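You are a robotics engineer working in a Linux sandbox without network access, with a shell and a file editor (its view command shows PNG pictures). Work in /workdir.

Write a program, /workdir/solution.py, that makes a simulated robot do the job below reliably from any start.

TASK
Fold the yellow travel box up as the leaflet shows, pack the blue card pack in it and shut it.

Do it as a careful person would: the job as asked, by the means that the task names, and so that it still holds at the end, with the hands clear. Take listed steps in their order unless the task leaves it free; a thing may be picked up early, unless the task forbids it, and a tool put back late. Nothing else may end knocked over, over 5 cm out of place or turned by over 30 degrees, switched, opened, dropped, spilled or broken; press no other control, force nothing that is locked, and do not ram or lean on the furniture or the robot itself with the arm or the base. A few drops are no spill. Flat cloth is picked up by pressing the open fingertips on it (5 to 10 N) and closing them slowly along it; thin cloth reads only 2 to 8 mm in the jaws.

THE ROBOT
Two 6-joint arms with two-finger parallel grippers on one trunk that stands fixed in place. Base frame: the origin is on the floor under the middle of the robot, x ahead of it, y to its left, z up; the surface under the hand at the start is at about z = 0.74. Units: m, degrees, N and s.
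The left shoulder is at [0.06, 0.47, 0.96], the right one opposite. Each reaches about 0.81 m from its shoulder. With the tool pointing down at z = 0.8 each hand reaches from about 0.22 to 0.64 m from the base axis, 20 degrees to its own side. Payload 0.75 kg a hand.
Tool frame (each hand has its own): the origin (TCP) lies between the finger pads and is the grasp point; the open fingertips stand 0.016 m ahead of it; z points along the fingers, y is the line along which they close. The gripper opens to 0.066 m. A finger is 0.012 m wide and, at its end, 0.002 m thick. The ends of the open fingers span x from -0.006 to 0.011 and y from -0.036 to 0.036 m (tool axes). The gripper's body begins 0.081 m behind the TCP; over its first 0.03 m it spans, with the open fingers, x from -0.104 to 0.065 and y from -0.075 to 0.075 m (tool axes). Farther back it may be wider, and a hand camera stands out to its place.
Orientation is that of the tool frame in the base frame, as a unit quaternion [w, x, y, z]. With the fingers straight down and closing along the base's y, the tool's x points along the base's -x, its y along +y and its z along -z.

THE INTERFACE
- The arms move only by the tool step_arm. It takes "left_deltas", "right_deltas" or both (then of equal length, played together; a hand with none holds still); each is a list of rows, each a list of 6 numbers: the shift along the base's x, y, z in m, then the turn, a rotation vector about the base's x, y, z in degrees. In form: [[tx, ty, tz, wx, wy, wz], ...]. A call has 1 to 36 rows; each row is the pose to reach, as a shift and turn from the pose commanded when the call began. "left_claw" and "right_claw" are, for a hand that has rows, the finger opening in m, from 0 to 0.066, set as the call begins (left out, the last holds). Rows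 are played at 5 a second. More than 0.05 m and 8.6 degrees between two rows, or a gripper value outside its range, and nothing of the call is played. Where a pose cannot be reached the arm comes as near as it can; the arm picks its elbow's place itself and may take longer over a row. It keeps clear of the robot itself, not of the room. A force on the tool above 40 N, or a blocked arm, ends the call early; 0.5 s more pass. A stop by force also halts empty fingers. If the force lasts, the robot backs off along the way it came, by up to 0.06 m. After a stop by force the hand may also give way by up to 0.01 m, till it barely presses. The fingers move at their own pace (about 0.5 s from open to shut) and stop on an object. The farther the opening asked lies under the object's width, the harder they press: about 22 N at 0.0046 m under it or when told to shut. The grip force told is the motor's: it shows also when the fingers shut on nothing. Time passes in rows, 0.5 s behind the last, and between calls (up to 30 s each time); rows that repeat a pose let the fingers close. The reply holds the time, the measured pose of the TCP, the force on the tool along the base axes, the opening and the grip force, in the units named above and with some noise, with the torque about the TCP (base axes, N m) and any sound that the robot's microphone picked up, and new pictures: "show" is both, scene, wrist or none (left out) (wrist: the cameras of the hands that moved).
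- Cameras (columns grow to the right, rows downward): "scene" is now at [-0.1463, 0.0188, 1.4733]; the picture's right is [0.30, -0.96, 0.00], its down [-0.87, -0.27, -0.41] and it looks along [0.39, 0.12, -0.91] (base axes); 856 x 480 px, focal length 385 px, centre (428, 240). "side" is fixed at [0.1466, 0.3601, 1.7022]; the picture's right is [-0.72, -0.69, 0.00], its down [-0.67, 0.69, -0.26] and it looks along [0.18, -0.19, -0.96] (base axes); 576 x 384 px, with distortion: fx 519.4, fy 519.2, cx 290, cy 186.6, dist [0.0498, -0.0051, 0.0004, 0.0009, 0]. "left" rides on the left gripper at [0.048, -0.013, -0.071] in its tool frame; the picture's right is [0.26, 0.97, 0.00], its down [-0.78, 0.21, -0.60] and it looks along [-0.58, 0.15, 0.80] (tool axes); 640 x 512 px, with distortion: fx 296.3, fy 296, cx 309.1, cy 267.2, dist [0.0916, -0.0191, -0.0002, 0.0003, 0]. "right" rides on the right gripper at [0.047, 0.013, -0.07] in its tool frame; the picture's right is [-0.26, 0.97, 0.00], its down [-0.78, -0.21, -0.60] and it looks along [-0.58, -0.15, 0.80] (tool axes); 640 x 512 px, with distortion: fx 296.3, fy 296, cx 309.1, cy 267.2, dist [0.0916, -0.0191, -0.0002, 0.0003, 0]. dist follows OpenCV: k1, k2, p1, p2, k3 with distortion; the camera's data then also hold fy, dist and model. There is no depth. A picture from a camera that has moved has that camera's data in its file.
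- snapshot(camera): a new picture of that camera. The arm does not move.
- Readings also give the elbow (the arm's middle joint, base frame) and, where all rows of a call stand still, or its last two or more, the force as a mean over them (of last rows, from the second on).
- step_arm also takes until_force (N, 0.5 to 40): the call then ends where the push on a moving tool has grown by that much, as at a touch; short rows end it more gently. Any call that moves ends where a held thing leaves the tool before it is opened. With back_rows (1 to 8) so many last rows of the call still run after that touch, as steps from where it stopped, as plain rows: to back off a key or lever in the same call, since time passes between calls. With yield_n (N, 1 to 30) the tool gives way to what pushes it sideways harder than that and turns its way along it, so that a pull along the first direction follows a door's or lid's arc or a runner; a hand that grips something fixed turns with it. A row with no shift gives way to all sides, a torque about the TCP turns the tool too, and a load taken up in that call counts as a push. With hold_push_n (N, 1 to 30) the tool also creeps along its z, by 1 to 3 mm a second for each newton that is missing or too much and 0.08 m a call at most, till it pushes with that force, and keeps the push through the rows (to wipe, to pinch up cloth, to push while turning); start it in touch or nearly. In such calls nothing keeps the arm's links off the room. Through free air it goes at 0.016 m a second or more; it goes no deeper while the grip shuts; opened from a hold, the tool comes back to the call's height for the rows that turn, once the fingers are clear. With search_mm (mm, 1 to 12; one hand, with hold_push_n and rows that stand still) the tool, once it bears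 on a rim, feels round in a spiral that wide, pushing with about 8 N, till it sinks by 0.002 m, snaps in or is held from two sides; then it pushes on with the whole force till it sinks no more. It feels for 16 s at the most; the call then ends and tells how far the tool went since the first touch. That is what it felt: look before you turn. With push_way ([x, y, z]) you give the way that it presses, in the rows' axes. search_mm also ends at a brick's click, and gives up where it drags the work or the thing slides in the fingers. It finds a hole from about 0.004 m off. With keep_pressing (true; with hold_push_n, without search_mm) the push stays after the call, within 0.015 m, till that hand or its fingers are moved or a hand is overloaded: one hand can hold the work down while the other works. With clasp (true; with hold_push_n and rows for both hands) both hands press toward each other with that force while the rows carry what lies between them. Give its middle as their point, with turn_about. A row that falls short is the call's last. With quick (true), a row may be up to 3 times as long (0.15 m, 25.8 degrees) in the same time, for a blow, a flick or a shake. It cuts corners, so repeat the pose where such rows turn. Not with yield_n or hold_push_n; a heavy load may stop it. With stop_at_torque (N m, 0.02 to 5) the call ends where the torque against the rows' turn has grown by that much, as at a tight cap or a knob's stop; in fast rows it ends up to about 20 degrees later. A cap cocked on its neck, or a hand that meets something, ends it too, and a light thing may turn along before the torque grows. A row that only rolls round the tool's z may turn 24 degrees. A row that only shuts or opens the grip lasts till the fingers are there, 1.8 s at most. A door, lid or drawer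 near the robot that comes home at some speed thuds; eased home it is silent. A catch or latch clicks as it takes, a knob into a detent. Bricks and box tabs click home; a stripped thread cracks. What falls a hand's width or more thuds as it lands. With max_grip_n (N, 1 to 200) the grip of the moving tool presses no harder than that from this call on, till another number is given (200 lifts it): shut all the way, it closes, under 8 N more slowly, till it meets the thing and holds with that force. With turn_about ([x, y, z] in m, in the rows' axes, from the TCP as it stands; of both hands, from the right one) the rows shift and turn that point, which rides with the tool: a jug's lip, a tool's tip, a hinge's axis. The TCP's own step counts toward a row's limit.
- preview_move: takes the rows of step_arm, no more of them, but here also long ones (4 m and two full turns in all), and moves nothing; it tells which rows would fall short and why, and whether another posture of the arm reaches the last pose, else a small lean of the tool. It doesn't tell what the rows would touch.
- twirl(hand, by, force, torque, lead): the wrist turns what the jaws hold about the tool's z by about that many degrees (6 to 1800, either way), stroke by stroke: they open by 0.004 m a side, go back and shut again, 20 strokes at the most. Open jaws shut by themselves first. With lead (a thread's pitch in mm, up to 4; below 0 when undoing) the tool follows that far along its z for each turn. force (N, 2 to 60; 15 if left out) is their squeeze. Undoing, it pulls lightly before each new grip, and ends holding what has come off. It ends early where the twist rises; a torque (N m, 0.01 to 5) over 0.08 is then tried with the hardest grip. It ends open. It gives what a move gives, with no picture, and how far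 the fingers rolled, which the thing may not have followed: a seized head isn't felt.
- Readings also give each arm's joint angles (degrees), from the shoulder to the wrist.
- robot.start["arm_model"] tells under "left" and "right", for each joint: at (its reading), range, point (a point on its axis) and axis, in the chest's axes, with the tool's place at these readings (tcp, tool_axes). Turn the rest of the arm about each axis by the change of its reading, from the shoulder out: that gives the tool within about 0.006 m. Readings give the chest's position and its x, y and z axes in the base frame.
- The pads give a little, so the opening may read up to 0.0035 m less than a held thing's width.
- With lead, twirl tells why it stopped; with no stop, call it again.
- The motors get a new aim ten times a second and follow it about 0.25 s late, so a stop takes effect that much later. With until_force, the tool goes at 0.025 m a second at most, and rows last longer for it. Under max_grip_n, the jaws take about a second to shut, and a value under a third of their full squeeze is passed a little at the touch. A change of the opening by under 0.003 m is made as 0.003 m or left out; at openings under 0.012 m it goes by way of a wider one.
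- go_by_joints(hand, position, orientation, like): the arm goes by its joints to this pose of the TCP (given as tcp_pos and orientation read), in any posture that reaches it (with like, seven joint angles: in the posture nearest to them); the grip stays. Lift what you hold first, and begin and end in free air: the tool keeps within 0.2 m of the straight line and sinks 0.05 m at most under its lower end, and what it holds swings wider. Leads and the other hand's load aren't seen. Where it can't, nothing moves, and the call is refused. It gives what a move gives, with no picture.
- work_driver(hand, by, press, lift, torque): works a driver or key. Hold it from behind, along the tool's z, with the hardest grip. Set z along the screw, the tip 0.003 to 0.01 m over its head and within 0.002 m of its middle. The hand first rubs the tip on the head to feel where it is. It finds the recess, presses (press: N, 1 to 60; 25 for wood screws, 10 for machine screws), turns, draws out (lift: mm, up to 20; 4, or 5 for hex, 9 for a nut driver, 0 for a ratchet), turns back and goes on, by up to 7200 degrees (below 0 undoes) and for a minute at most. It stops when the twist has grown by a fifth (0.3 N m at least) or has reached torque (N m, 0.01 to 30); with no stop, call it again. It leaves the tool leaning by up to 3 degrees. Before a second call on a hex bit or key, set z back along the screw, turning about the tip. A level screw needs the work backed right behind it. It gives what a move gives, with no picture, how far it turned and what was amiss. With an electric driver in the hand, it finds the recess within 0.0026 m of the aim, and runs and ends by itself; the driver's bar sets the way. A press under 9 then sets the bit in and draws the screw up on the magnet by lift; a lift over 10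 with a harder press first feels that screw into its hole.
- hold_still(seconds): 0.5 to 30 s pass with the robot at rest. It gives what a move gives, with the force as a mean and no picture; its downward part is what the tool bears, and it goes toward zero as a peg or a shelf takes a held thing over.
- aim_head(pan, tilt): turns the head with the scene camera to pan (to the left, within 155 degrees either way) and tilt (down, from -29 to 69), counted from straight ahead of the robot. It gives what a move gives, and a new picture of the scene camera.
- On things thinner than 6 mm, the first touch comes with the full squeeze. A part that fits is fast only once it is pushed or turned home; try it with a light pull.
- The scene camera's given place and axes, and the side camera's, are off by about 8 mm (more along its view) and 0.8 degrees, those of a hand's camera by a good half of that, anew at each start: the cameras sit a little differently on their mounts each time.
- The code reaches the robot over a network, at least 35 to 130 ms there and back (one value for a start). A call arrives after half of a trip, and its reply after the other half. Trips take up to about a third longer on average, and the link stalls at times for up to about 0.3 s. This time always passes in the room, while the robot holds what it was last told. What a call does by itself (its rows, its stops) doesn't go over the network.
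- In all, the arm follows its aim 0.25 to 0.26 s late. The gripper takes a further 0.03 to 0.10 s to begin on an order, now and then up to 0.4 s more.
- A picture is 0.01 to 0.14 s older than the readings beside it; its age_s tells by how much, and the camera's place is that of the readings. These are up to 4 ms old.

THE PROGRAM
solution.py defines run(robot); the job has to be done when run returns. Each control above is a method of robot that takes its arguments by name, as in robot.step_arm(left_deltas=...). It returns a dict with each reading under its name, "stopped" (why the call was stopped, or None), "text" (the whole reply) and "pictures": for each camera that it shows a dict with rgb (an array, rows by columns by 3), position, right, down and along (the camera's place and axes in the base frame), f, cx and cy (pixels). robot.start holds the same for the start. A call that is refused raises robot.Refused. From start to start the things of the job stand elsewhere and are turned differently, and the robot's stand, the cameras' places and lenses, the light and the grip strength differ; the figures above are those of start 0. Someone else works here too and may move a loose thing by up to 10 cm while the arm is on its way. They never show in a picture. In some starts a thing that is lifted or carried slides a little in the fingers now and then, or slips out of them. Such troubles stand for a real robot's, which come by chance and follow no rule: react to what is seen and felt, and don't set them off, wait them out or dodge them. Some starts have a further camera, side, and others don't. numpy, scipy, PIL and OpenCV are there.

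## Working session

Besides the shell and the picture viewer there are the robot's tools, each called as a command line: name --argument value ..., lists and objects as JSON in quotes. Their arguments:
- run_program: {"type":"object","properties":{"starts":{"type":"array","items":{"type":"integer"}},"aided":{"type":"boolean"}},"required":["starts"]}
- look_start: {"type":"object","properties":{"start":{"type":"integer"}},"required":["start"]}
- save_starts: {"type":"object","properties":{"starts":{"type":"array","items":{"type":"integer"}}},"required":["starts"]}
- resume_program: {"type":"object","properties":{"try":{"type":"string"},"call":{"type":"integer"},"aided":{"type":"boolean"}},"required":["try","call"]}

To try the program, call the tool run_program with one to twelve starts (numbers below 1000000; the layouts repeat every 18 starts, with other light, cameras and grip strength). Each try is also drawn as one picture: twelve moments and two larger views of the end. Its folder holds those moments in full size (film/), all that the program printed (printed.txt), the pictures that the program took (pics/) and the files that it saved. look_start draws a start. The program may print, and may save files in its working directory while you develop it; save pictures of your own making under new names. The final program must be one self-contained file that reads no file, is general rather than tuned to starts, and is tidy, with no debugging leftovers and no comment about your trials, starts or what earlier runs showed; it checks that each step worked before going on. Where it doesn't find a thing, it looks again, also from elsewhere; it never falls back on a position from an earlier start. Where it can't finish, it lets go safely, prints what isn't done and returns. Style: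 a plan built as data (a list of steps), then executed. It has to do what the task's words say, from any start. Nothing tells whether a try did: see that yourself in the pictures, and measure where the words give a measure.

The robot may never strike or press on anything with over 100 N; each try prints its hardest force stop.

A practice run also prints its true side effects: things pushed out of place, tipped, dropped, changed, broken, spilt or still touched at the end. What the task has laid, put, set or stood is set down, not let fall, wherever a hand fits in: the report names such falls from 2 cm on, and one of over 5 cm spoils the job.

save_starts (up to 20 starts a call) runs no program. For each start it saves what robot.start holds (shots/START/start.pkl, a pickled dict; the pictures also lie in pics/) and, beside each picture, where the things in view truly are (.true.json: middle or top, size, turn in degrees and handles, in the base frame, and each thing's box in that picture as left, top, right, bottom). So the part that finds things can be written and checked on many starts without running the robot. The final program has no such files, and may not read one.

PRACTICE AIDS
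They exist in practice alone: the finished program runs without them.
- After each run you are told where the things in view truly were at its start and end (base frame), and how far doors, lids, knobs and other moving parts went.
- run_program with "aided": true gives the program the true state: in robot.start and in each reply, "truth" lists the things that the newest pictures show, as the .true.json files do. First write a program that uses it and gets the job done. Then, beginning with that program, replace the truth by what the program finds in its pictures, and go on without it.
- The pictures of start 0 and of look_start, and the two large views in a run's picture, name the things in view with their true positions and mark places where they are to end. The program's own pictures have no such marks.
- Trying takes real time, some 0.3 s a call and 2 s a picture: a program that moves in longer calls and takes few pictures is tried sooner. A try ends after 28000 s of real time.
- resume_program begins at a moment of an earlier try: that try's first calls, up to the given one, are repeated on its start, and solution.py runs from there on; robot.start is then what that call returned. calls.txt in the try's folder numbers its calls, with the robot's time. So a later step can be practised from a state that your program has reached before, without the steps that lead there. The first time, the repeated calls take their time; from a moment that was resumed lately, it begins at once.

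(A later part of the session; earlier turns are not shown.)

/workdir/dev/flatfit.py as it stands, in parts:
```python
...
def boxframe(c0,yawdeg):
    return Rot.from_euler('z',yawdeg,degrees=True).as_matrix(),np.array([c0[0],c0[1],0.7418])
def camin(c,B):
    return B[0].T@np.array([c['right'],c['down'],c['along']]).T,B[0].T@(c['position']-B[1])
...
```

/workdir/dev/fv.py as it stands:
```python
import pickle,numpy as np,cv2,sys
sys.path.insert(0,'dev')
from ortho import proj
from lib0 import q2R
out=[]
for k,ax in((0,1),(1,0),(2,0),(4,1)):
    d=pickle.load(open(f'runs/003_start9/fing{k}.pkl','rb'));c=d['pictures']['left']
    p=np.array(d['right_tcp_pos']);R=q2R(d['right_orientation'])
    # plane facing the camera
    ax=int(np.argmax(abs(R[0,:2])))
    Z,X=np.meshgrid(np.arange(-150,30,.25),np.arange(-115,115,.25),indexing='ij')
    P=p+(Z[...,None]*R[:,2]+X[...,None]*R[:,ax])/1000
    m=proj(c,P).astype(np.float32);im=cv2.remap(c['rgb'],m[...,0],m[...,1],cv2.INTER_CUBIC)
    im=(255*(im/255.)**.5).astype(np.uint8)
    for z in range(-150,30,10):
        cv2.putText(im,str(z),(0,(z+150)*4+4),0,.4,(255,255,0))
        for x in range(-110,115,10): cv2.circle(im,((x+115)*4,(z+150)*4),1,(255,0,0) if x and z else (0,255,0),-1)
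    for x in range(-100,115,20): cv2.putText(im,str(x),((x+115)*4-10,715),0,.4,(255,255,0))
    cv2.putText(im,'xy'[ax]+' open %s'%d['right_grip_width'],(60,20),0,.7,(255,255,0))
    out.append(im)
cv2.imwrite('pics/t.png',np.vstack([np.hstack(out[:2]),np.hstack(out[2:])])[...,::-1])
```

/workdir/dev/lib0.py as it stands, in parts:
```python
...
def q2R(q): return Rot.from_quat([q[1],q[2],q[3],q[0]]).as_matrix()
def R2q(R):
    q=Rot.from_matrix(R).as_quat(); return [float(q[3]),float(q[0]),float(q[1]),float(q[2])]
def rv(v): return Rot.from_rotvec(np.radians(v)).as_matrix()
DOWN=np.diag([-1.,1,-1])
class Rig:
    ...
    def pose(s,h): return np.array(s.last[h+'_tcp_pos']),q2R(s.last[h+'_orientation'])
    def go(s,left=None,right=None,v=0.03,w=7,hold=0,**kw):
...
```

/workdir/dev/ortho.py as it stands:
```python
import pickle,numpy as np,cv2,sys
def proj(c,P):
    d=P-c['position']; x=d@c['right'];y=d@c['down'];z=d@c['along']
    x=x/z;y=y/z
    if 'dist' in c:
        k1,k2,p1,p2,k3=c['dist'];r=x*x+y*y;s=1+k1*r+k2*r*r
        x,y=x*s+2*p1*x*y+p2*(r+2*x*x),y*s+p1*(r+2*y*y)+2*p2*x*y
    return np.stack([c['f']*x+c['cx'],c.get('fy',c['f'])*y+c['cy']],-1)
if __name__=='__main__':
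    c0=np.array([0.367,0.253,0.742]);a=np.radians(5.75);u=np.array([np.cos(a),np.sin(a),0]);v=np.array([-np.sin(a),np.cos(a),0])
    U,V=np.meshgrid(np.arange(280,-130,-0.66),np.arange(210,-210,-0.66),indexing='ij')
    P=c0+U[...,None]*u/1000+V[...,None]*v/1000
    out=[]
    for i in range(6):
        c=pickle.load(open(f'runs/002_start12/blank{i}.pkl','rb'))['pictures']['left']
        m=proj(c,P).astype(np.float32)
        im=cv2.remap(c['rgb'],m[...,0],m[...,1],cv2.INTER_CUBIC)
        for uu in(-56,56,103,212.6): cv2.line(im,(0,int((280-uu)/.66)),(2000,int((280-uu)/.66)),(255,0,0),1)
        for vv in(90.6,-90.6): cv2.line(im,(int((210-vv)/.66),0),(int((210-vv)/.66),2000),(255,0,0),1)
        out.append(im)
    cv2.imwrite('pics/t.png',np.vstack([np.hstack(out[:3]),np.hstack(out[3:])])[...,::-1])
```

View /workdir/pics/t.png

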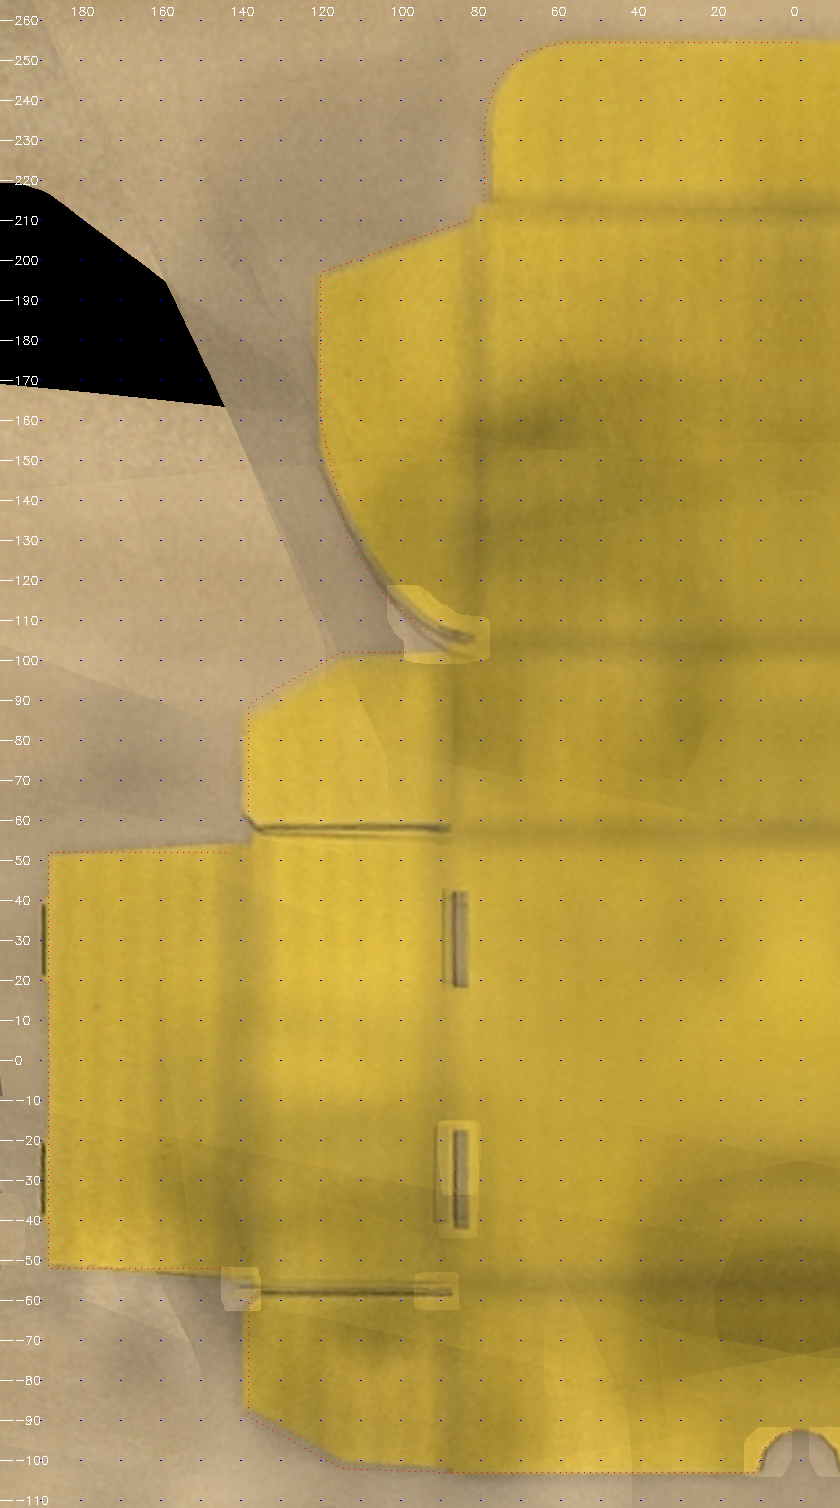

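```bash
cd /workdir && python3 - <<'E'
s=open('dev/fv.py').read()
s=s.replace("for k,ax in((0,1),(1,0),(2,0),(4,1)):","from lib0 import rv,DOWN\nfor k,yaw in((0,0),(1,90),(2,90),(4,0)):").replace("p=np.array(d['right_tcp_pos']);R=q2R(d['right_orientation'])","p=np.array([0.35,-0.1,0.95]);R=rv([0,0,yaw])@DOWN").replace("+' open %s'%d['right_grip_width']","")
open('dev/fv.py','w').write(s)
E
python3 dev/fv.py && echo ok
```

```text
ok
```

View /workdir/pics/t.png

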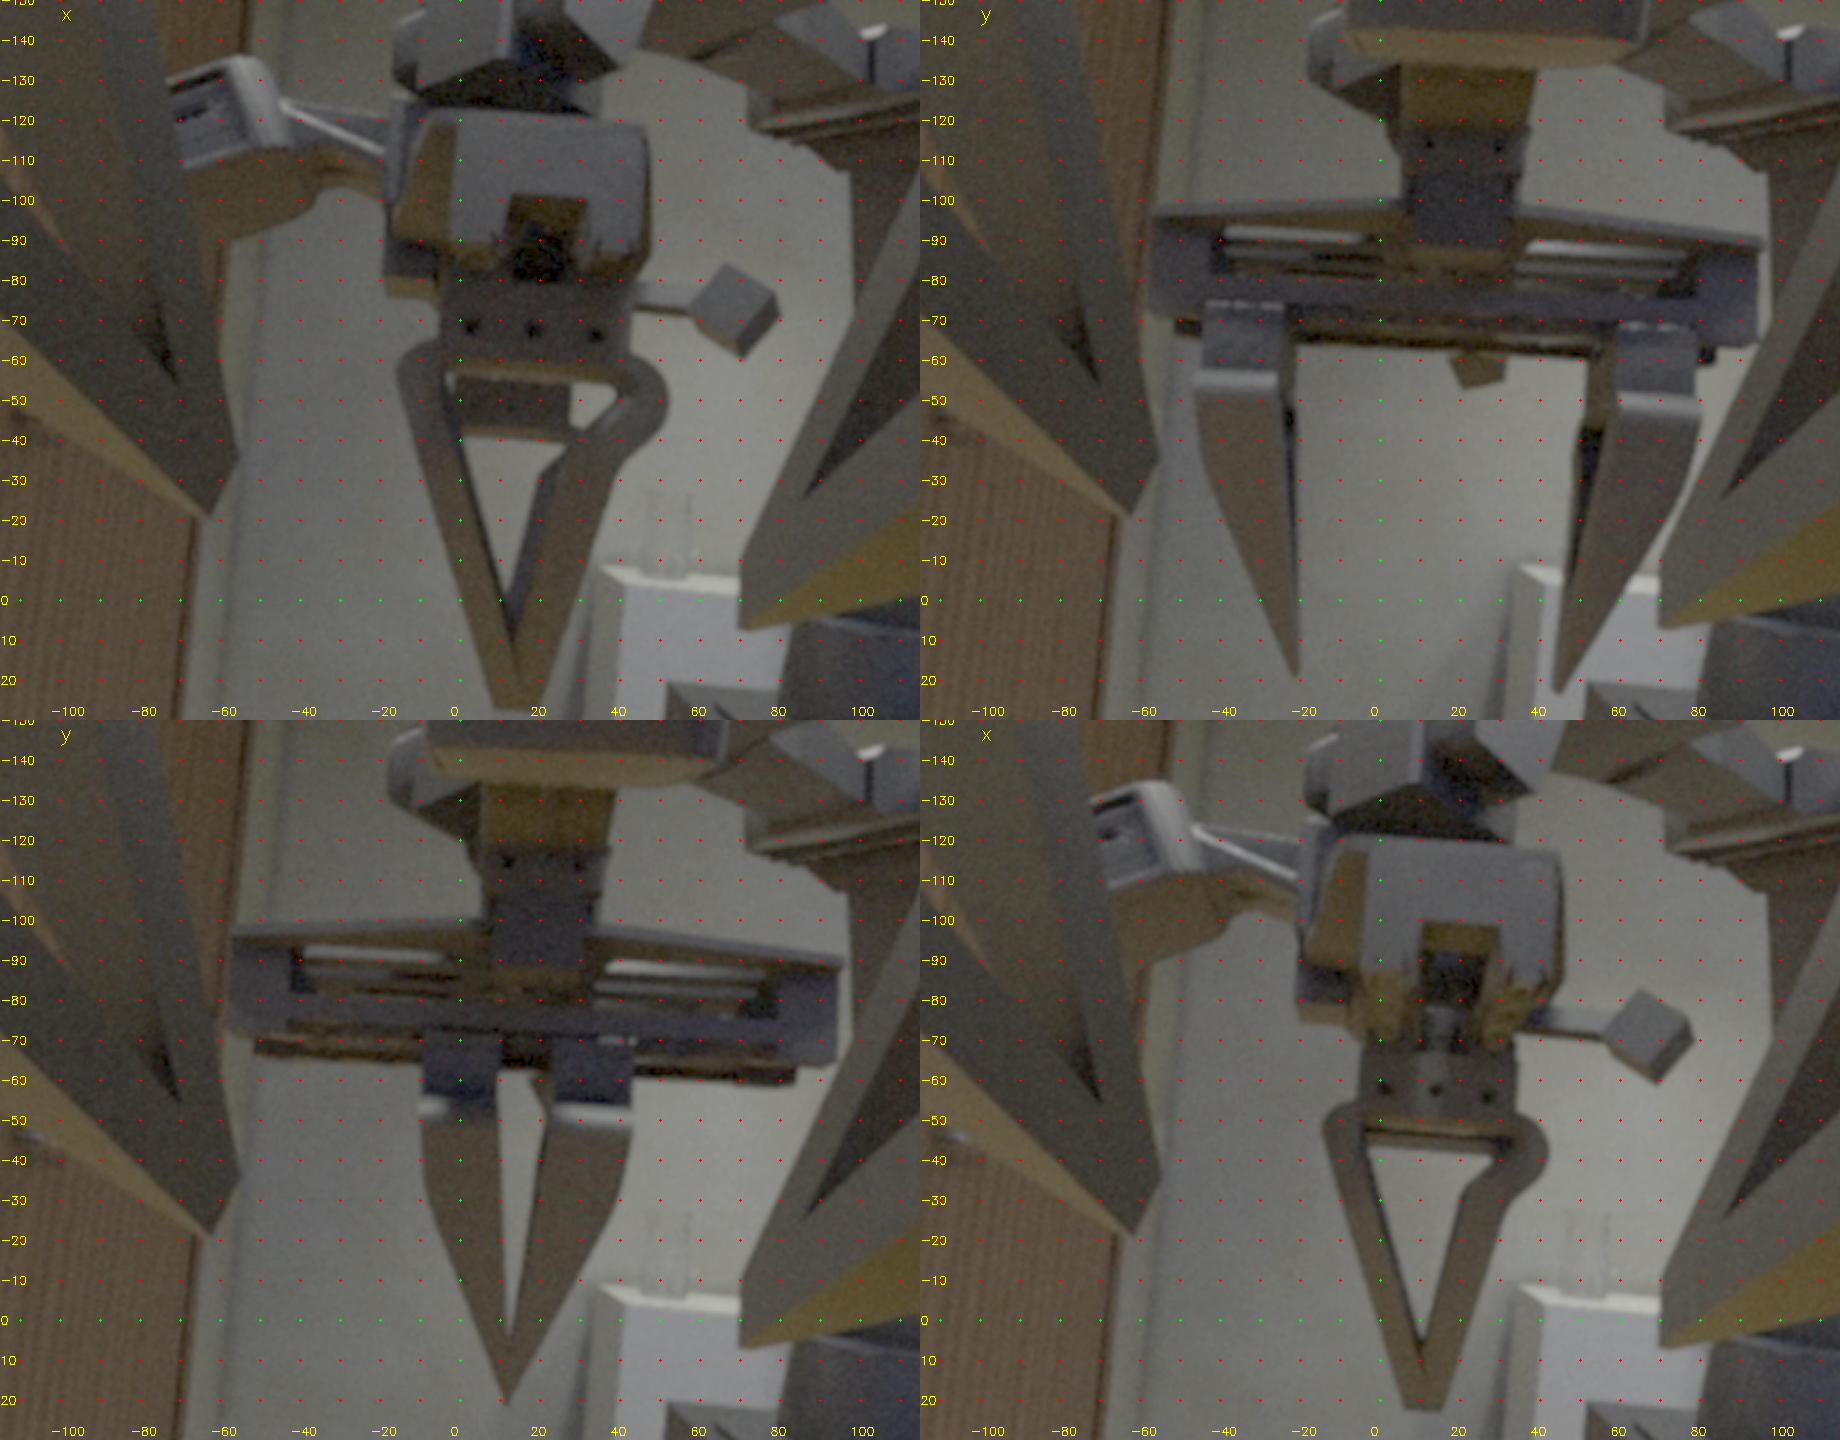

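```bash
cd /workdir && cat > dev/kin.py <<'E'
import numpy as np,pickle,sys
from scipy.spatial.transform import Rotation as Rot
sys.path.insert(0,'/workdir/dev')
from lib0 import q2R
IDX=[0,1,3,4,5,6]
class Kin:
    def __init__(s,start,h):
        m=start['arm_model'][h];C=np.array(start['chest position']);
        s.q0=np.radians(np.array(m['at'])[IDX]);s.pt=np.array(m['point'])[IDX]+C;s.ax=np.array(m['axis'])[IDX];s.ax/=np.linalg.norm(s.ax,axis=1)[:,None]
        s.p=np.array(m['tcp'])+C;s.R=Rot.from_matrix(np.array(m['tool_axes']).T).as_matrix()
    def fk(s,q):
        R=np.eye(3);t=np.zeros(3);A=[];P=[]
        for i in range(6):
            A.append(R@s.ax[i]);P.append(R@s.pt[i]+t)
            r=Rot.from_rotvec(s.ax[i]*(q[i]-s.q0[i])).as_matrix()
            t=t+R@(s.pt[i]-r@s.pt[i]);R=R@r
        p=R@s.p+t;A=np.array(A);P=np.array(P)
        return p,R@s.R,np.vstack([np.cross(A,p-P).T,A.T]),A,P
    def ik(s,p,R,q):
        q=q.copy()
        for _ in range(30):
            p1,R1,J,_,_=s.fk(q);e=np.r_[p-p1,Rot.from_matrix(R@R1.T).as_rotvec()]
            if np.abs(e).max()<1e-6: break
            d=np.linalg.solve(J.T@J+1e-6*np.eye(6),J.T@e);q+=d*min(1,.3/abs(d).max())
        return q
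if __name__=='__main__':
    np.set_printoptions(precision=2,suppress=True,linewidth=170)
    from flatfit import *
    import flatfit
    half=[(-92,0),(-93.5,5.5),(-97.5,9.5),(-103,11),(-103,88),(-101.5,90),(-100,114),(-86.5,139),(-61,139),(-57.5,135.5),None,(-54.3,143),(-51.5,188),(51.5,188),(54.3,143),None,(57.5,135.5),(61,139),(86.5,139),(100,114),(101,98),None,(107,92),(115.5,102),(130,112.5),(155,120.5),(196.5,120.5),(209.5,83),None,(214,77),(235,77),(245,74),(252,67),(254.7,57),(254.7,0)]
    B=boxframe([0.285,0.012],17.2);D={}
    for run in('003_start9','003_start27'):
      st=pickle.load(open('shots/9/start.pkl','rb'))
      for h in('left','right'):
        K=Kin(st,h);L=[]
        for k in range(22):
            d=pickle.load(open(f'runs/{run}/{h}{k}.pkl','rb'));q=np.radians(np.array(d[h+'_joint angles'])[IDX])
            p,R,J,A,P=K.fk(q);pr=np.array(d[h+'_tcp_pos']);Rr=q2R(d[h+'_orientation'])
            qr=K.ik(pr,Rr,q);qc=K.ik(*d['cmd'],q)
            c=d['pictures'][h];R0,p0=camin(c,B);R1,p1,n,e=fit(c,R0,p0,half)
            dR=B[0]@R1@R0.T@B[0].T;pt=B[1]+B[0]@p1+dR@(pr-c['position'])
            tau=J.T@np.r_[d[h+'_contact_force'],d[h+'_moment']]
            L.append(dict(q=qr,qc=qc,tau=tau,dp=pt-pr,dR=dR,n=n,e=e,p=pr,R=Rr,J=J,A=A,P=P))
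            if run=='003_start9' and h=='right': print(np.degrees(q).round(),'fk',((p-pr)*1000).round(1),'dq',np.degrees(qr-qc),'tau',tau,'|',n,round(e,1),((pt-pr)*1000).round(1),np.degrees(Rot.from_matrix(dR).as_rotvec()).round(1))
        D[run,h]=L
    pickle.dump(D,open('dev/cal.pkl','wb'))
E
python3 dev/kin.py
```

```text
[53. 50. 63. 23. 65. 61.] fk [-0.2  0.   0.1] dq [ 0.07 -0.4   1.42 -0.94 -0.74  0.45] tau [ 0.23  0.41  1.27 -0.19  0.92 -0.08] | 127 0.5 [-0.7  8.8 -1.7] [ 3.5 -1.1 -1.1]
[48. 45. 75. 32. 58. 54.] fk [ 0.   0.2 -0.3] dq [ 0.29  1.    0.71 -0.77 -0.82  1.18] tau [-0.39 -0.25 -1.29  0.18 -0.9   0.06] | 124 0.5 [ 2.6 11.6  1.1] [ 2.4 -1.3 -2.6]
[61. 44. 80. 34. 32. 37.] fk [ 0.4 -0.5 -0.2] dq [ 0.2  -0.29  1.01  0.08 -1.01  0.15] tau [-0.06 -0.46 -0.19  0.03  0.01  0.01] | 74 0.1 [7.1 5.4 5.3] [ 3.1 -0.6 -2.7]
[ 62.  31. 104.  26.  24.  40.] fk [ 0.1 -0.5 -0.4] dq [-0.17  1.    0.52  0.03 -0.66  0.44] tau [-0.78  0.51 -0.91 -0.03 -0.61  0.01] | 49 0.3 [ 25.4  51.1 -32.7] [ 4.5 -6.1 -7.2]
[54. 39. 76.  3. 64. 50.] fk [-0.1 -0.1 -0.1] dq [ 0.25 -0.59  1.63 -0.23 -0.93  0.03] tau [ 0.47  0.12  0.89  0.17  0.61 -0.02] | 118 0.5 [-4.2  9.6 -4.6] [ 3.1 -1.  -0.4]
[65. 53. 50.  4. 65. 47.] fk [0.  0.4 0.5] dq [-0.15 -0.31  1.6  -0.09 -0.67  0.43] tau [0.12 0.32 1.23 0.02 1.05 0.02] | 146 0.4 [-2.6 10.   0.2] [ 3.7  0.4 -0.8]
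[51. 38. 94. 58. 28. -6.] fk [-0.3  0.2  0.3] dq [ 0.09  1.15  0.48  0.74 -0.33 -0.5 ] tau [-0.24  1.07 -0.36  0.03 -0.43  0.02] | 100 0.3 [6.7 7.1 1.3] [ 0.9 -2.4 -5. ]
[50. 50. 68. 49. 54. -4.] fk [-0.   0.1 -0.1] dq [ 0.29 -0.17  1.4   0.6  -0.59 -0.67] tau [ 1.11 -0.14  1.03 -0.04  1.   -0.02] | 61 0.2 [5.7 5.6 5.9] [ 3.1 -1.2 -3.8]
[48. 40. 87. 38. 47.  1.] fk [ 0.2 -0.4 -0.4] dq [ 0.2   1.11  0.67  0.83 -0.72 -0.95] tau [-0.7   0.25 -0.92  0.04 -0.75  0.02] | 163 0.3 [4.7 9.5 2.2] [ 2.5 -1.6 -3.1]
[64. 43. 74. 10. 41. 24.] fk [ 0.2  0.1 -0.2] dq [-0.12 -0.34  1.73  0.65 -0.95 -0.58] tau [-0.22  0.39  1.42 -0.11  0.85 -0.01] | 130 0.4 [-1.4 11.2  2.8] [ 3.7 -0.5 -2.4]
[ 57.  24. 107.  11.  26.   3.] fk [ 0.4 -0.1  0.1] dq [-0.08  1.02  0.22  1.35  0.   -1.35] tau [-0.32  0.34 -0.61 -0.11 -0.4  -0.06] | 146 0.4 [2.3 8.7 1.6] [ 3.6 -0.9 -2. ]
[55. 56. 49. 14. 76. 11.] fk [ 0.2 -0.3 -0.2] dq [ 0.01 -0.75  2.64  0.54 -1.39 -0.85] tau [ 0.47  0.16  1.1  -0.02  1.05 -0.04] | 79 0.3 [-4.3 11.9  1.6] [ 3.3  0.  -1.6]
[60. 51. 54.  7. 76.  2.] fk [ 0.2 -0.2 -0. ] dq [-0.44  1.31  0.77  0.83 -0.55 -0.32] tau [-0.19 -0.08 -1.37  0.04 -1.27  0.05] | 139 0.4 [-5.1  8.5 -0.8] [ 4.7  0.7 -0.6]
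[ 62.  32. 105.  26.  17. -17.] fk [-0.  -0.2 -0.3] dq [-0.59  1.19  0.38  3.07 -0.25 -2.88] tau [ 0.22  0.33 -0.88  0.07 -0.39  0.01] | 127 0.5 [ -1.4 -32.9   8.7] [ 4.7 -0.4  1.6]
[ 47.  42.  77.  41.  57. -31.] fk [ 0.1 -0.3 -0.3] dq [-0.21 -0.07  1.2   0.61 -0.14 -0.49] tau [ 0.78 -0.34  0.67  0.01  0.7  -0.02] | 89 0.5 [ 3.4 -4.5 24.7] [ 0.2 -0.7 -1.1]
[ 55.  24. 108.  35.  35. -34.] fk [ 0.3 -0.4 -0.3] dq [-0.67  0.91  0.07  1.59  0.5  -1.51] tau [ 0.23  0.15 -1.19  0.22 -0.57 -0.01] | 110 0.3 [3.1 8.6 2.6] [ 3.  -1.1 -2.8]
[ 54.  36.  85.  21.  50. -40.] fk [-0.2 -0.4 -0.3] dq [-0.11  0.08  0.7   1.22  0.55 -0.67] tau [0.46 0.16 1.21 0.09 0.8  0.1 ] | 112 0.2 [-3.8 10.5  1.6] [ 4.  -1.1 -2.9]
[ 59.  36.  96.  43.  31. -66.] fk [0.5 0.3 0.5] dq [-0.48  0.62 -0.09  0.75  1.05 -0.48] tau [-0.34 -0.12 -0.44  0.04 -0.24  0.03] | 85 0.1 [5.8 4.  5.2] [ 2.9 -0.8 -2.7]
[ 61.  51.  57.  25.  65. -38.] fk [-0.3  0.3  0.1] dq [-0.71 -0.09  1.42  1.09  0.04 -1.16] tau [-0.19  0.18  1.3  -0.25  1.11 -0.04] | 112 0.4 [-4.1  8.5  5.4] [ 4.7 -0.  -2.2]
[ 58.  48.  75.  34.  36. -57.] fk [-0.4  0.2  0. ] dq [-0.4   1.83 -0.13  1.52  1.06 -1.36] tau [-0.02  0.34 -0.89  0.1  -0.63 -0.01] | 124 0.4 [4.1 5.8 5.8] [ 3.5 -0.7 -2.7]
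[ 53.  62.  38.  25.  78. -44.] fk [ 0.   0.  -0.3] dq [-0.13  0.08  1.03  1.04  0.1  -0.63] tau [ 0.59  1.12  1.77 -0.12  1.48 -0.04] | 98 0.5 [-2.5 13.9  4.3] [ 3.2  0.7 -1. ]
[ 56.  60.  42.  20.  79. -48.] fk [ 0.4 -0.   0.3] dq [-0.34  2.55 -1.33  0.85  1.29  0.21] tau [-0.66  0.08 -1.36 -0.04 -1.61  0.05] | 68 0.3 [-4.   8.3  3.7] [ 4.6  0.5 -1.2]
numpy/_core/fromnumeric.py:3860: RuntimeWarning: Mean of empty slice.
  return _methods._mean(a, axis=axis, dtype=dtype,
numpy/_core/_methods.py:144: RuntimeWarning: invalid value encountered in scalar divide
  ret = ret.dtype.type(ret / rcount)
```

```bash
cd /workdir && cat > dev/errfit.py <<'E'
import pickle,numpy as np
from scipy.spatial.transform import Rotation as Rot
np.set_printoptions(precision=2,suppress=True,linewidth=170)
D=pickle.load(open('dev/cal.pkl','rb'))
def grav(l):
    P,A,p,R=l['P'],l['A'],l['p'],l['R']
    ms=[(1,.8,(P[1]+P[2])/2),(2,.35,P[2]*.7+P[4]*.3),(3,.4,P[2]*.25+P[4]*.75),(4,.1,P[4]),(5,.65,p+R@[-.015,0,-.1])]
    return np.array([sum(A[j]@np.cross(c-P[j],[0,0,-9.81*m]) for k,m,c in ms if k>=j) for j in range(6)])
def skew(v): return np.array([[0,-v[2],v[1]],[v[2],0,-v[0]],[-v[1],v[0],0]])
for key,L in D.items():
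    L2=[l for l in L if l['n']>70 and np.linalg.norm(l['dp'])<.025]
    for mode in (0,1,2):
        X=[];Y=[]
        for l in L2:
            J=l['J'];R=l['R'];g=grav(l)
            M=np.zeros((6,6));M[:3,:3]=R;M[3:,3:]=R;M[:3,3:]=-skew(R@[-.047,0,.07])@R
            cols=[J,M,np.eye(6)[:,[0,1,2,5]]];pr=[np.full(6,.04),[.004]*3+[.008]*3,[.0005,.0005,.0003,.004]]
            if mode>=1: cols.append(J*g);pr.append([1e-9,.01,.01,.05,.05,.05])
            if mode>=2: cols.append(J*np.tanh(g/.05));pr.append([1e-9,.01,.01,.02,.02,.02])
            X.append(np.hstack(cols));Y.append(np.r_[l['dp'],Rot.from_matrix(l['dR']).as_rotvec()])
        X=np.array(X);Y=np.array(Y);pr=np.concatenate(pr);w=np.ones(len(X))
        s=np.array([1e3]*3+[200]*3)
        for it in range(10):
            A=(X*s[:,None]*w[:,None,None]).reshape(-1,len(pr));b=(Y*s*w[:,None]).ravel()
            x=np.linalg.solve(A.T@A+np.diag(1/pr**2),A.T@b);r=Y-X@x;w=1/np.sqrt(1+((r*s)**2).mean(1))
        print(key,mode,len(L2),'med',np.median(abs(r),0)*[1e3,1e3,1e3,57,57,57],'off',np.degrees(x[:6]),'cam',x[6:9]*1e3,np.degrees(x[9:12]),np.degrees(x[16:]))
    G=np.array([grav(l) for l in L]);dq=np.degrees([l['q']-l['qc'] for l in L]);T=np.array([l['tau'] for l in L])
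    sg=np.sign(np.diff([l['qc'] for l in L],axis=0))
    for j in range(6):
        A=np.c_[G[1:,j],sg[:,j],np.ones(21)];x=np.linalg.lstsq(A,dq[1:,j],rcond=None)[0]
        if key[0]=='003_start9': print('  j',j,'g',G[:,j].mean().round(2),'coef g,sign,1',x,'res',(dq[1:,j]-A@x).std().round(2),'tau~sign',np.linalg.lstsq(A[:,1:],T[1:,j],rcond=None)[0])
E
python3 dev/errfit.py
```

```text
('003_start9', 'left') 0 20 med [0.87 1.53 0.88 0.31 0.2  0.2 ] off [-1.19  0.47 -0.82  2.46  2.49  2.28] cam [ 9.96  0.8  -9.8 ] [ 0.8   0.28 -0.1 ] []
('003_start9', 'left') 1 20 med [0.8  1.53 0.89 0.28 0.21 0.24] off [-1.2   0.52 -0.31  2.38  2.53  2.22] cam [ 10.16   0.84 -10.17] [ 0.77  0.27 -0.1 ] [ 0.    0.01 -0.22 -0.85  0.06 -0.04]
('003_start9', 'left') 2 20 med [0.85 1.42 0.83 0.27 0.18 0.25] off [-1.2   0.49 -0.27  2.    2.52  2.2 ] cam [ 10.2    0.84 -10.08] [ 0.76  0.31 -0.1 ] [ 0.    0.01 -0.22 -0.53  1.03  0.04  0.    0.03 -0.02 -0.48 -0.18 -0.03]
  j 0 g 0.0 coef g,sign,1 [ 0.   -0.21 -0.89] res 0.43 tau~sign [-0.05  0.  ]
  j 1 g 7.12 coef g,sign,1 [ 0.09 -0.38 -0.95] res 0.57 tau~sign [-0.14  0.13]
  j 2 g 2.94 coef g,sign,1 [ 0.34 -0.03  0.62] res 1.25 tau~sign [-0.89  0.08]
  j 3 g -0.15 coef g,sign,1 [8.97 0.41 4.03] res 1.5 tau~sign [0.05 0.01]
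  j 4 g 0.06 coef g,sign,1 [-4.12 -0.04  0.74] res 1.8 tau~sign [0.43 0.09]
  j 5 g 0.03 coef g,sign,1 [-34.86  -0.01  -1.83] res 1.71 tau~sign [-0.03 -0.01]
('003_start9', 'right') 0 17 med [0.99 1.54 0.93 0.11 0.31 0.24] off [-0.15 -0.95  1.1   2.69 -2.87 -0.57] cam [0.35 1.5  6.06] [ 0.13 -0.77 -0.04] []
('003_start9', 'right') 1 17 med [0.94 1.62 1.03 0.21 0.27 0.34] off [-0.12 -0.5  -0.86  2.63 -2.98 -0.52] cam [-0.11  1.6   6.01] [ 0.06 -0.67 -0.04] [ 0.   -0.09  0.76 -0.03 -1.29  0.58]
('003_start9', 'right') 2 17 med [0.83 1.6  0.97 0.2  0.22 0.38] off [-0.12 -0.44 -0.85  2.62 -2.9  -0.64] cam [-0.07  1.6   5.96] [ 0.06 -0.67 -0.04] [ 0.   -0.09  0.77  0.65 -1.25  0.02  0.   -0.03 -0.05 -0.14 -0.1   0.31]
  j 0 g 0.0 coef g,sign,1 [ 0.   -0.18 -0.16] res 0.24 tau~sign [-0.19  0.01]
  j 1 g 7.71 coef g,sign,1 [ 0.31 -0.87 -1.88] res 0.34 tau~sign [-0.04  0.19]
  j 2 g 3.14 coef g,sign,1 [-0.34 -0.66  1.94] res 0.55 tau~sign [-1.02  0.16]
  j 3 g -0.14 coef g,sign,1 [-1.06  0.02  0.62] res 0.76 tau~sign [0.02 0.02]
  j 4 g 0.14 coef g,sign,1 [-1.2  -0.18 -0.08] res 0.71 tau~sign [0.75 0.22]
  j 5 g 0.03 coef g,sign,1 [ 6.22 -0.   -0.74] res 0.83 tau~sign [-0.02  0.  ]
('003_start27', 'left') 0 18 med [1.14 1.17 0.96 0.39 0.25 0.13] off [-1.18  0.27 -0.67  2.47  2.2   2.42] cam [  8.28   8.75 -13.52] [ 0.68 -0.52 -0.19] []
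('003_start27', 'left') 1 18 med [1.11 1.21 0.91 0.35 0.24 0.14] off [-1.19  0.31 -0.29  2.34  2.21  2.4 ] cam [  8.43   8.63 -13.8 ] [ 0.67 -0.52 -0.19] [ 0.    0.01 -0.16 -0.8   0.12  0.23]
('003_start27', 'left') 2 18 med [1.16 1.23 0.9  0.37 0.22 0.13] off [-1.2   0.32 -0.3   1.79  2.23  2.33] cam [  8.43   8.6  -13.8 ] [ 0.66 -0.51 -0.18] [ 0.    0.   -0.15 -0.56  0.73  0.05  0.    0.02 -0.02 -0.63 -0.13  0.08]
('003_start27', 'right') 0 15 med [0.79 1.67 0.64 0.29 0.15 0.15] off [-0.16 -1.01  1.23  2.55 -2.92 -0.87] cam [ 0.32  3.29 -0.2 ] [ 0.16 -0.52 -0.07] []
('003_start27', 'right') 1 15 med [0.92 1.44 0.75 0.28 0.16 0.15] off [-0.18 -1.07  0.52  2.56 -2.95 -0.89] cam [ 0.27  3.45 -0.11] [ 0.13 -0.48 -0.07] [ 0.   -0.    0.28  0.18 -0.45 -0.08]
('003_start27', 'right') 2 15 med [0.97 1.51 0.75 0.28 0.18 0.13] off [-0.18 -1.03  0.48  2.56 -2.8  -0.88] cam [ 0.28  3.51 -0.08] [ 0.12 -0.47 -0.07] [ 0.   -0.    0.28  0.04 -0.31 -0.06  0.   -0.06  0.03  0.03 -0.19 -0.02]
```

```bash
cd /workdir && cat > dev/e3.py <<'E'
import sys; sys.path.insert(0,'/workdir/dev')
from kin import Kin,IDX
def run(robot):
    g=Rig(robot);H=('left','right');K={h:Kin(robot.start,h) for h in H}
    rng=np.random.default_rng(1);log=[]
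    Q={}
    for h,sg in zip(H,(1,-1)):
        R=rv([-25*sg,0,0])@DOWN;p=np.array([0.33,0.16*sg,0.87])
        g.last=robot.go_by_joints(hand=h,position=list(p),orientation=R2q(R));g.cmd[h]=(p,R)
        Q[h]=K[h].ik(p,R,np.radians(np.array(g.last[h+'_joint angles'])[IDX]))
    print(g.last['text'][-300:])
    def rec(tag): log.append(dict(tag=tag,t=g.last['t'],**{h:(Q[h].copy(),K[h].ik(*g.pose(h),Q[h]),g.last[h+'_contact_force'],g.last[h+'_moment']) for h in H}))
    rec('start');Q0={h:Q[h].copy() for h in H}
    def mv(tag,**k):
        g.go(**{h:K[h].fk(Q[h])[:2] for h in H},**k);rec(tag)
    for j in range(6):
        for d in (3,0,-.4,-.4,-.4,-.4,-.4,-.4,-.6,0):
            for h in H: Q[h][j]+=np.radians(d)
            mv(f'j{j} {d}')
    g.last=robot.hold_still(seconds=5);rec('hold5')
    g.last=robot.hold_still(seconds=20);rec('hold20')
    for k in range(90):
        for h,sg in zip(H,(1,-1)):
            if k%3==0:
                p=np.array([0.33,0.16*sg,0.87])+rng.uniform(-1,1,3)*[.08,.04,.04]
                R=rv([-sg*rng.uniform(0,50),rng.uniform(-20,20),0])@rv([0,0,-sg*rng.uniform(-20,60)])@DOWN
                Q[h]=K[h].ik(p,R,Q[h])
            else: Q[h]+=np.radians(rng.normal(0,1.5,6))
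        mv('big' if k%3==0 else 'small')
    pickle.dump(log,open('log.pkl','wb'))
E
cat dev/lib0.py dev/e3.py > solution.py
```

```text
(no output)
```

run_program --starts '[15]'

```text
start 15: the program ran to its end; ended at 188 s after 154 calls; force stops 0; side effects: none; picture: runs/004_start15/film.png
truly, at the start (base frame, m): yellow travel box middle [0.299, 0.077, 0.741], turned -70.0 degrees; blue card pack middle [0.332, -0.166, 0.752], turned -111.0 degrees; yellow travel box inside top [0.303, 0.078, 0.742], turned -70.0 degrees; yellow travel box back wall middle [0.374, 0.104, 0.741], turned to -0.0 degrees (shut 90.0, open 0.0); yellow travel box left back ear middle [0.335, 0.209, 0.741], turned to 0.0 degrees (shut 90.0, open 0.0); yellow travel box left outer wall middle [0.261, 0.185, 0.741], turned to -0.0 degrees (shut 90.0, open 0.0); yellow travel box left wall top middle [0.252, 0.209, 0.741], turned to 0.0 degrees (shut 90.0, open 0.0); yellow travel box lid middle [0.448, 0.13, 0.741], turned to -0.0 degrees (shut 90.0, open 0.0); yellow travel box front wall middle [0.225, 0.05, 0.741], turned to 0.0 degrees (shut 90.0, open 0.0); yellow travel box left lid wing middle [0.417, 0.225, 0.741], turned to 0.0 degrees (shut 90.0, open 0.0); yellow travel box left inner wall middle [0.243, 0.233, 0.741], turned to 0.0 degrees (shut 90.0, open 0.0); yellow travel box left front ear middle [0.188, 0.157, 0.741], turned to -0.0 degrees (shut 90.0, open 0.0); yellow travel box right back ear middle [0.411, -0.003, 0.741], turned to 0.0 degrees (shut 90.0, open 0.0); yellow travel box right front ear middle [0.264, -0.055, 0.741], turned to -0.0 degrees (shut 90.0, open 0.0); yellow travel box right outer wall middle [0.338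, -0.031, 0.741], turned to 0.0 degrees (shut 90.0, open 0.0); yellow travel box right inner wall middle [0.355, -0.079, 0.741], turned to 0.0 degrees (shut 90.0, open 0.0)
truly, at the end (base frame, m): yellow travel box middle [0.299, 0.077, 0.741], turned -70.0 degrees; blue card pack middle [0.332, -0.166, 0.752], turned -111.0 degrees; yellow travel box inside top [0.303, 0.078, 0.742], turned -70.0 degrees; yellow travel box back wall middle [0.374, 0.104, 0.741], turned to -0.0 degrees (shut 90.0, open 0.0); yellow travel box lid middle [0.448, 0.13, 0.741], turned to -0.0 degrees (shut 90.0, open 0.0); yellow travel box right inner wall middle [0.355, -0.079, 0.741], turned to 0.0 degrees (shut 90.0, open 0.0); yellow travel box right front ear middle [0.264, -0.055, 0.741], turned to -0.0 degrees (shut 90.0, open 0.0); yellow travel box left back ear middle [0.335, 0.209, 0.741], turned to 0.0 degrees (shut 90.0, open 0.0); yellow travel box right wall top middle [0.347, -0.055, 0.741], turned to 0.0 degrees (shut 90.0, open 0.0); yellow travel box left lid wing middle [0.417, 0.225, 0.741], turned to 0.0 degrees (shut 90.0, open 0.0); yellow travel box right outer wall middle [0.338, -0.031, 0.741], turned to 0.0 degrees (shut 90.0, open 0.0); yellow travel box left outer wall middle [0.261, 0.185, 0.741], turned to -0.0 degrees (shut 90.0, open 0.0); yellow travel box tuck flap middle [0.519, 0.156, 0.741], turned to -0.0 degrees (shut 90.0, open 0.0); yellow travel box right back ear middle [0.411, -0.003, 0.741], turned to 0.0 degrees (shut 90.0, open 0.0); yellow travel box right lid wing middle [0.484, 0.037, 0.741], turned to 0.0 degrees (shut 90.0, open 0.0); yellow travel box left wall top middle [0.252, 0.209, 0.741], turned to 0.0 degrees (shut 90.0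, open 0.0)
truly, parts that move: yellow travel box back wall turns from 90 (shut) to 0 (open) degrees: -0 at the start, -0 to -0 on the way, -0 at the end; yellow travel box left back ear turns from 90 (shut) to 0 (open) degrees: 0 at the start, 0 to 0 on the way, 0 at the end; yellow travel box left outer wall turns from 90 (shut) to 0 (open) degrees: -0 at the start, -0 to -0 on the way, -0 at the end; yellow travel box left wall top turns from 90 (shut) to 0 (open) degrees: 0 at the start, 0 to 0 on the way, 0 at the end; yellow travel box lid turns from 90 (shut) to 0 (open) degrees: -0 at the start, -0 to -0 on the way, -0 at the end; yellow travel box front wall turns from 90 (shut) to 0 (open) degrees: 0 at the start, 0 to 0 on the way, 0 at the end; yellow travel box left lid wing turns from 90 (shut) to 0 (open) degrees: 0 at the start, 0 to 0 on the way, 0 at the end; yellow travel box left inner wall turns from 90 (shut) to 0 (open) degrees: 0 at the start, 0 to 0 on the way, 0 at the end
 [-0.06, 0.04, -0.02]
right_grip_width: 0.0659
right_gripper_force: 0.0
right_joint angles: [40.1, 12.3, 0.0, 117.3, 31.1, 39.0, 17.4]
right_elbow: [0.153, -0.3912, 1.2399]
chest position: [-0.0, 0.0, 0.96]
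chest axes: [[1.0, 0.0, 0.0], [0.0, 1.0, 0.0], [0.0, 0.0, 1.0]]
head pan, tilt: [-15.9, 59.1]
```

```bash
cd /workdir && cat > dev/plot.py <<'E'
import numpy as np,cv2
def plots(panels,fn,cols=3,w=520,h=260):
    rows=(len(panels)+cols-1)//cols;im=np.full((rows*h,cols*w,3),255,np.uint8);C=[(200,0,0),(0,0,220),(0,150,0),(0,150,200),(150,0,150),(0,0,0)]
    for i,(title,ser) in enumerate(panels):
        ox,oy=(i%cols)*w,(i//cols)*h
        X=np.concatenate([s[0] for s in ser]);Y=np.concatenate([s[1] for s in ser]);x0,x1,y0,y1=np.nanmin(X),np.nanmax(X)+1e-9,np.nanmin(Y),np.nanmax(Y)+1e-9
        f=lambda x,y:(int(ox+45+(x-x0)/(x1-x0)*(w-55)),int(oy+h-20-(y-y0)/(y1-y0)*(h-40)))
        for t in np.linspace(0,1,5):
            y=y0+t*(y1-y0);cv2.line(im,f(x0,y),f(x1,y),(225,)*3);cv2.putText(im,'%.2f'%y,(ox,f(x0,y)[1]),0,.35,(0,0,0))
            x=x0+t*(x1-x0);cv2.putText(im,'%.2f'%x,(f(x,y0)[0]-25,oy+h-5),0,.35,(0,0,0))
        for k,s in enumerate(ser):
            pts=[f(a,b) for a,b in zip(s[0],s[1]) if np.isfinite(b)]
            for p in pts: cv2.circle(im,p,2,C[k%6],-1)
            if len(s)>2: cv2.polylines(im,[np.array(pts)],False,C[k%6])
        cv2.putText(im,title,(ox+50,oy+14),0,.5,(0,0,0))
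    cv2.imwrite(fn,im)
E
python3 - <<'E'
import pickle,numpy as np,sys
sys.path.insert(0,'dev');from plot import plots
np.set_printoptions(precision=2,suppress=True,linewidth=170)
L=pickle.load(open('runs/004_start15/log.pkl','rb'))
P=[]
for h in('left','right'):
    qc=np.degrees([l[h][0] for l in L]);q=np.degrees([l[h][1] for l in L])
    print(h,(q-qc)[60:63])
    for j in range(6):
        i=np.arange(len(L));d=np.r_[0,qc[1:,j]-q[:-1,j]]
        P.append((f'{h} j{j} err vs idx',[(i[:63],(q-qc)[:63,j],1)]))
        P.append((f'{h} j{j} err vs demand',[(np.clip(d[63:],-5,5),(q-qc)[63:,j])]))
plots(P,'pics/t.png',cols=4,w=440,h=200)
E
```

```text
left [[ 0.01  1.05  0.54  0.01 -0.1   0.18]
 [ 0.05  0.97  0.59 -0.07 -0.19  0.27]
 [ 0.01  0.84  0.65  0.02 -0.23  0.04]]
right [[ 0.18  0.93  0.64 -0.01 -0.48  0.17]
 [ 0.16  0.89  0.67 -0.01 -0.46  0.15]
 [ 0.14  0.79  0.84  0.16 -0.67  0.07]]
```

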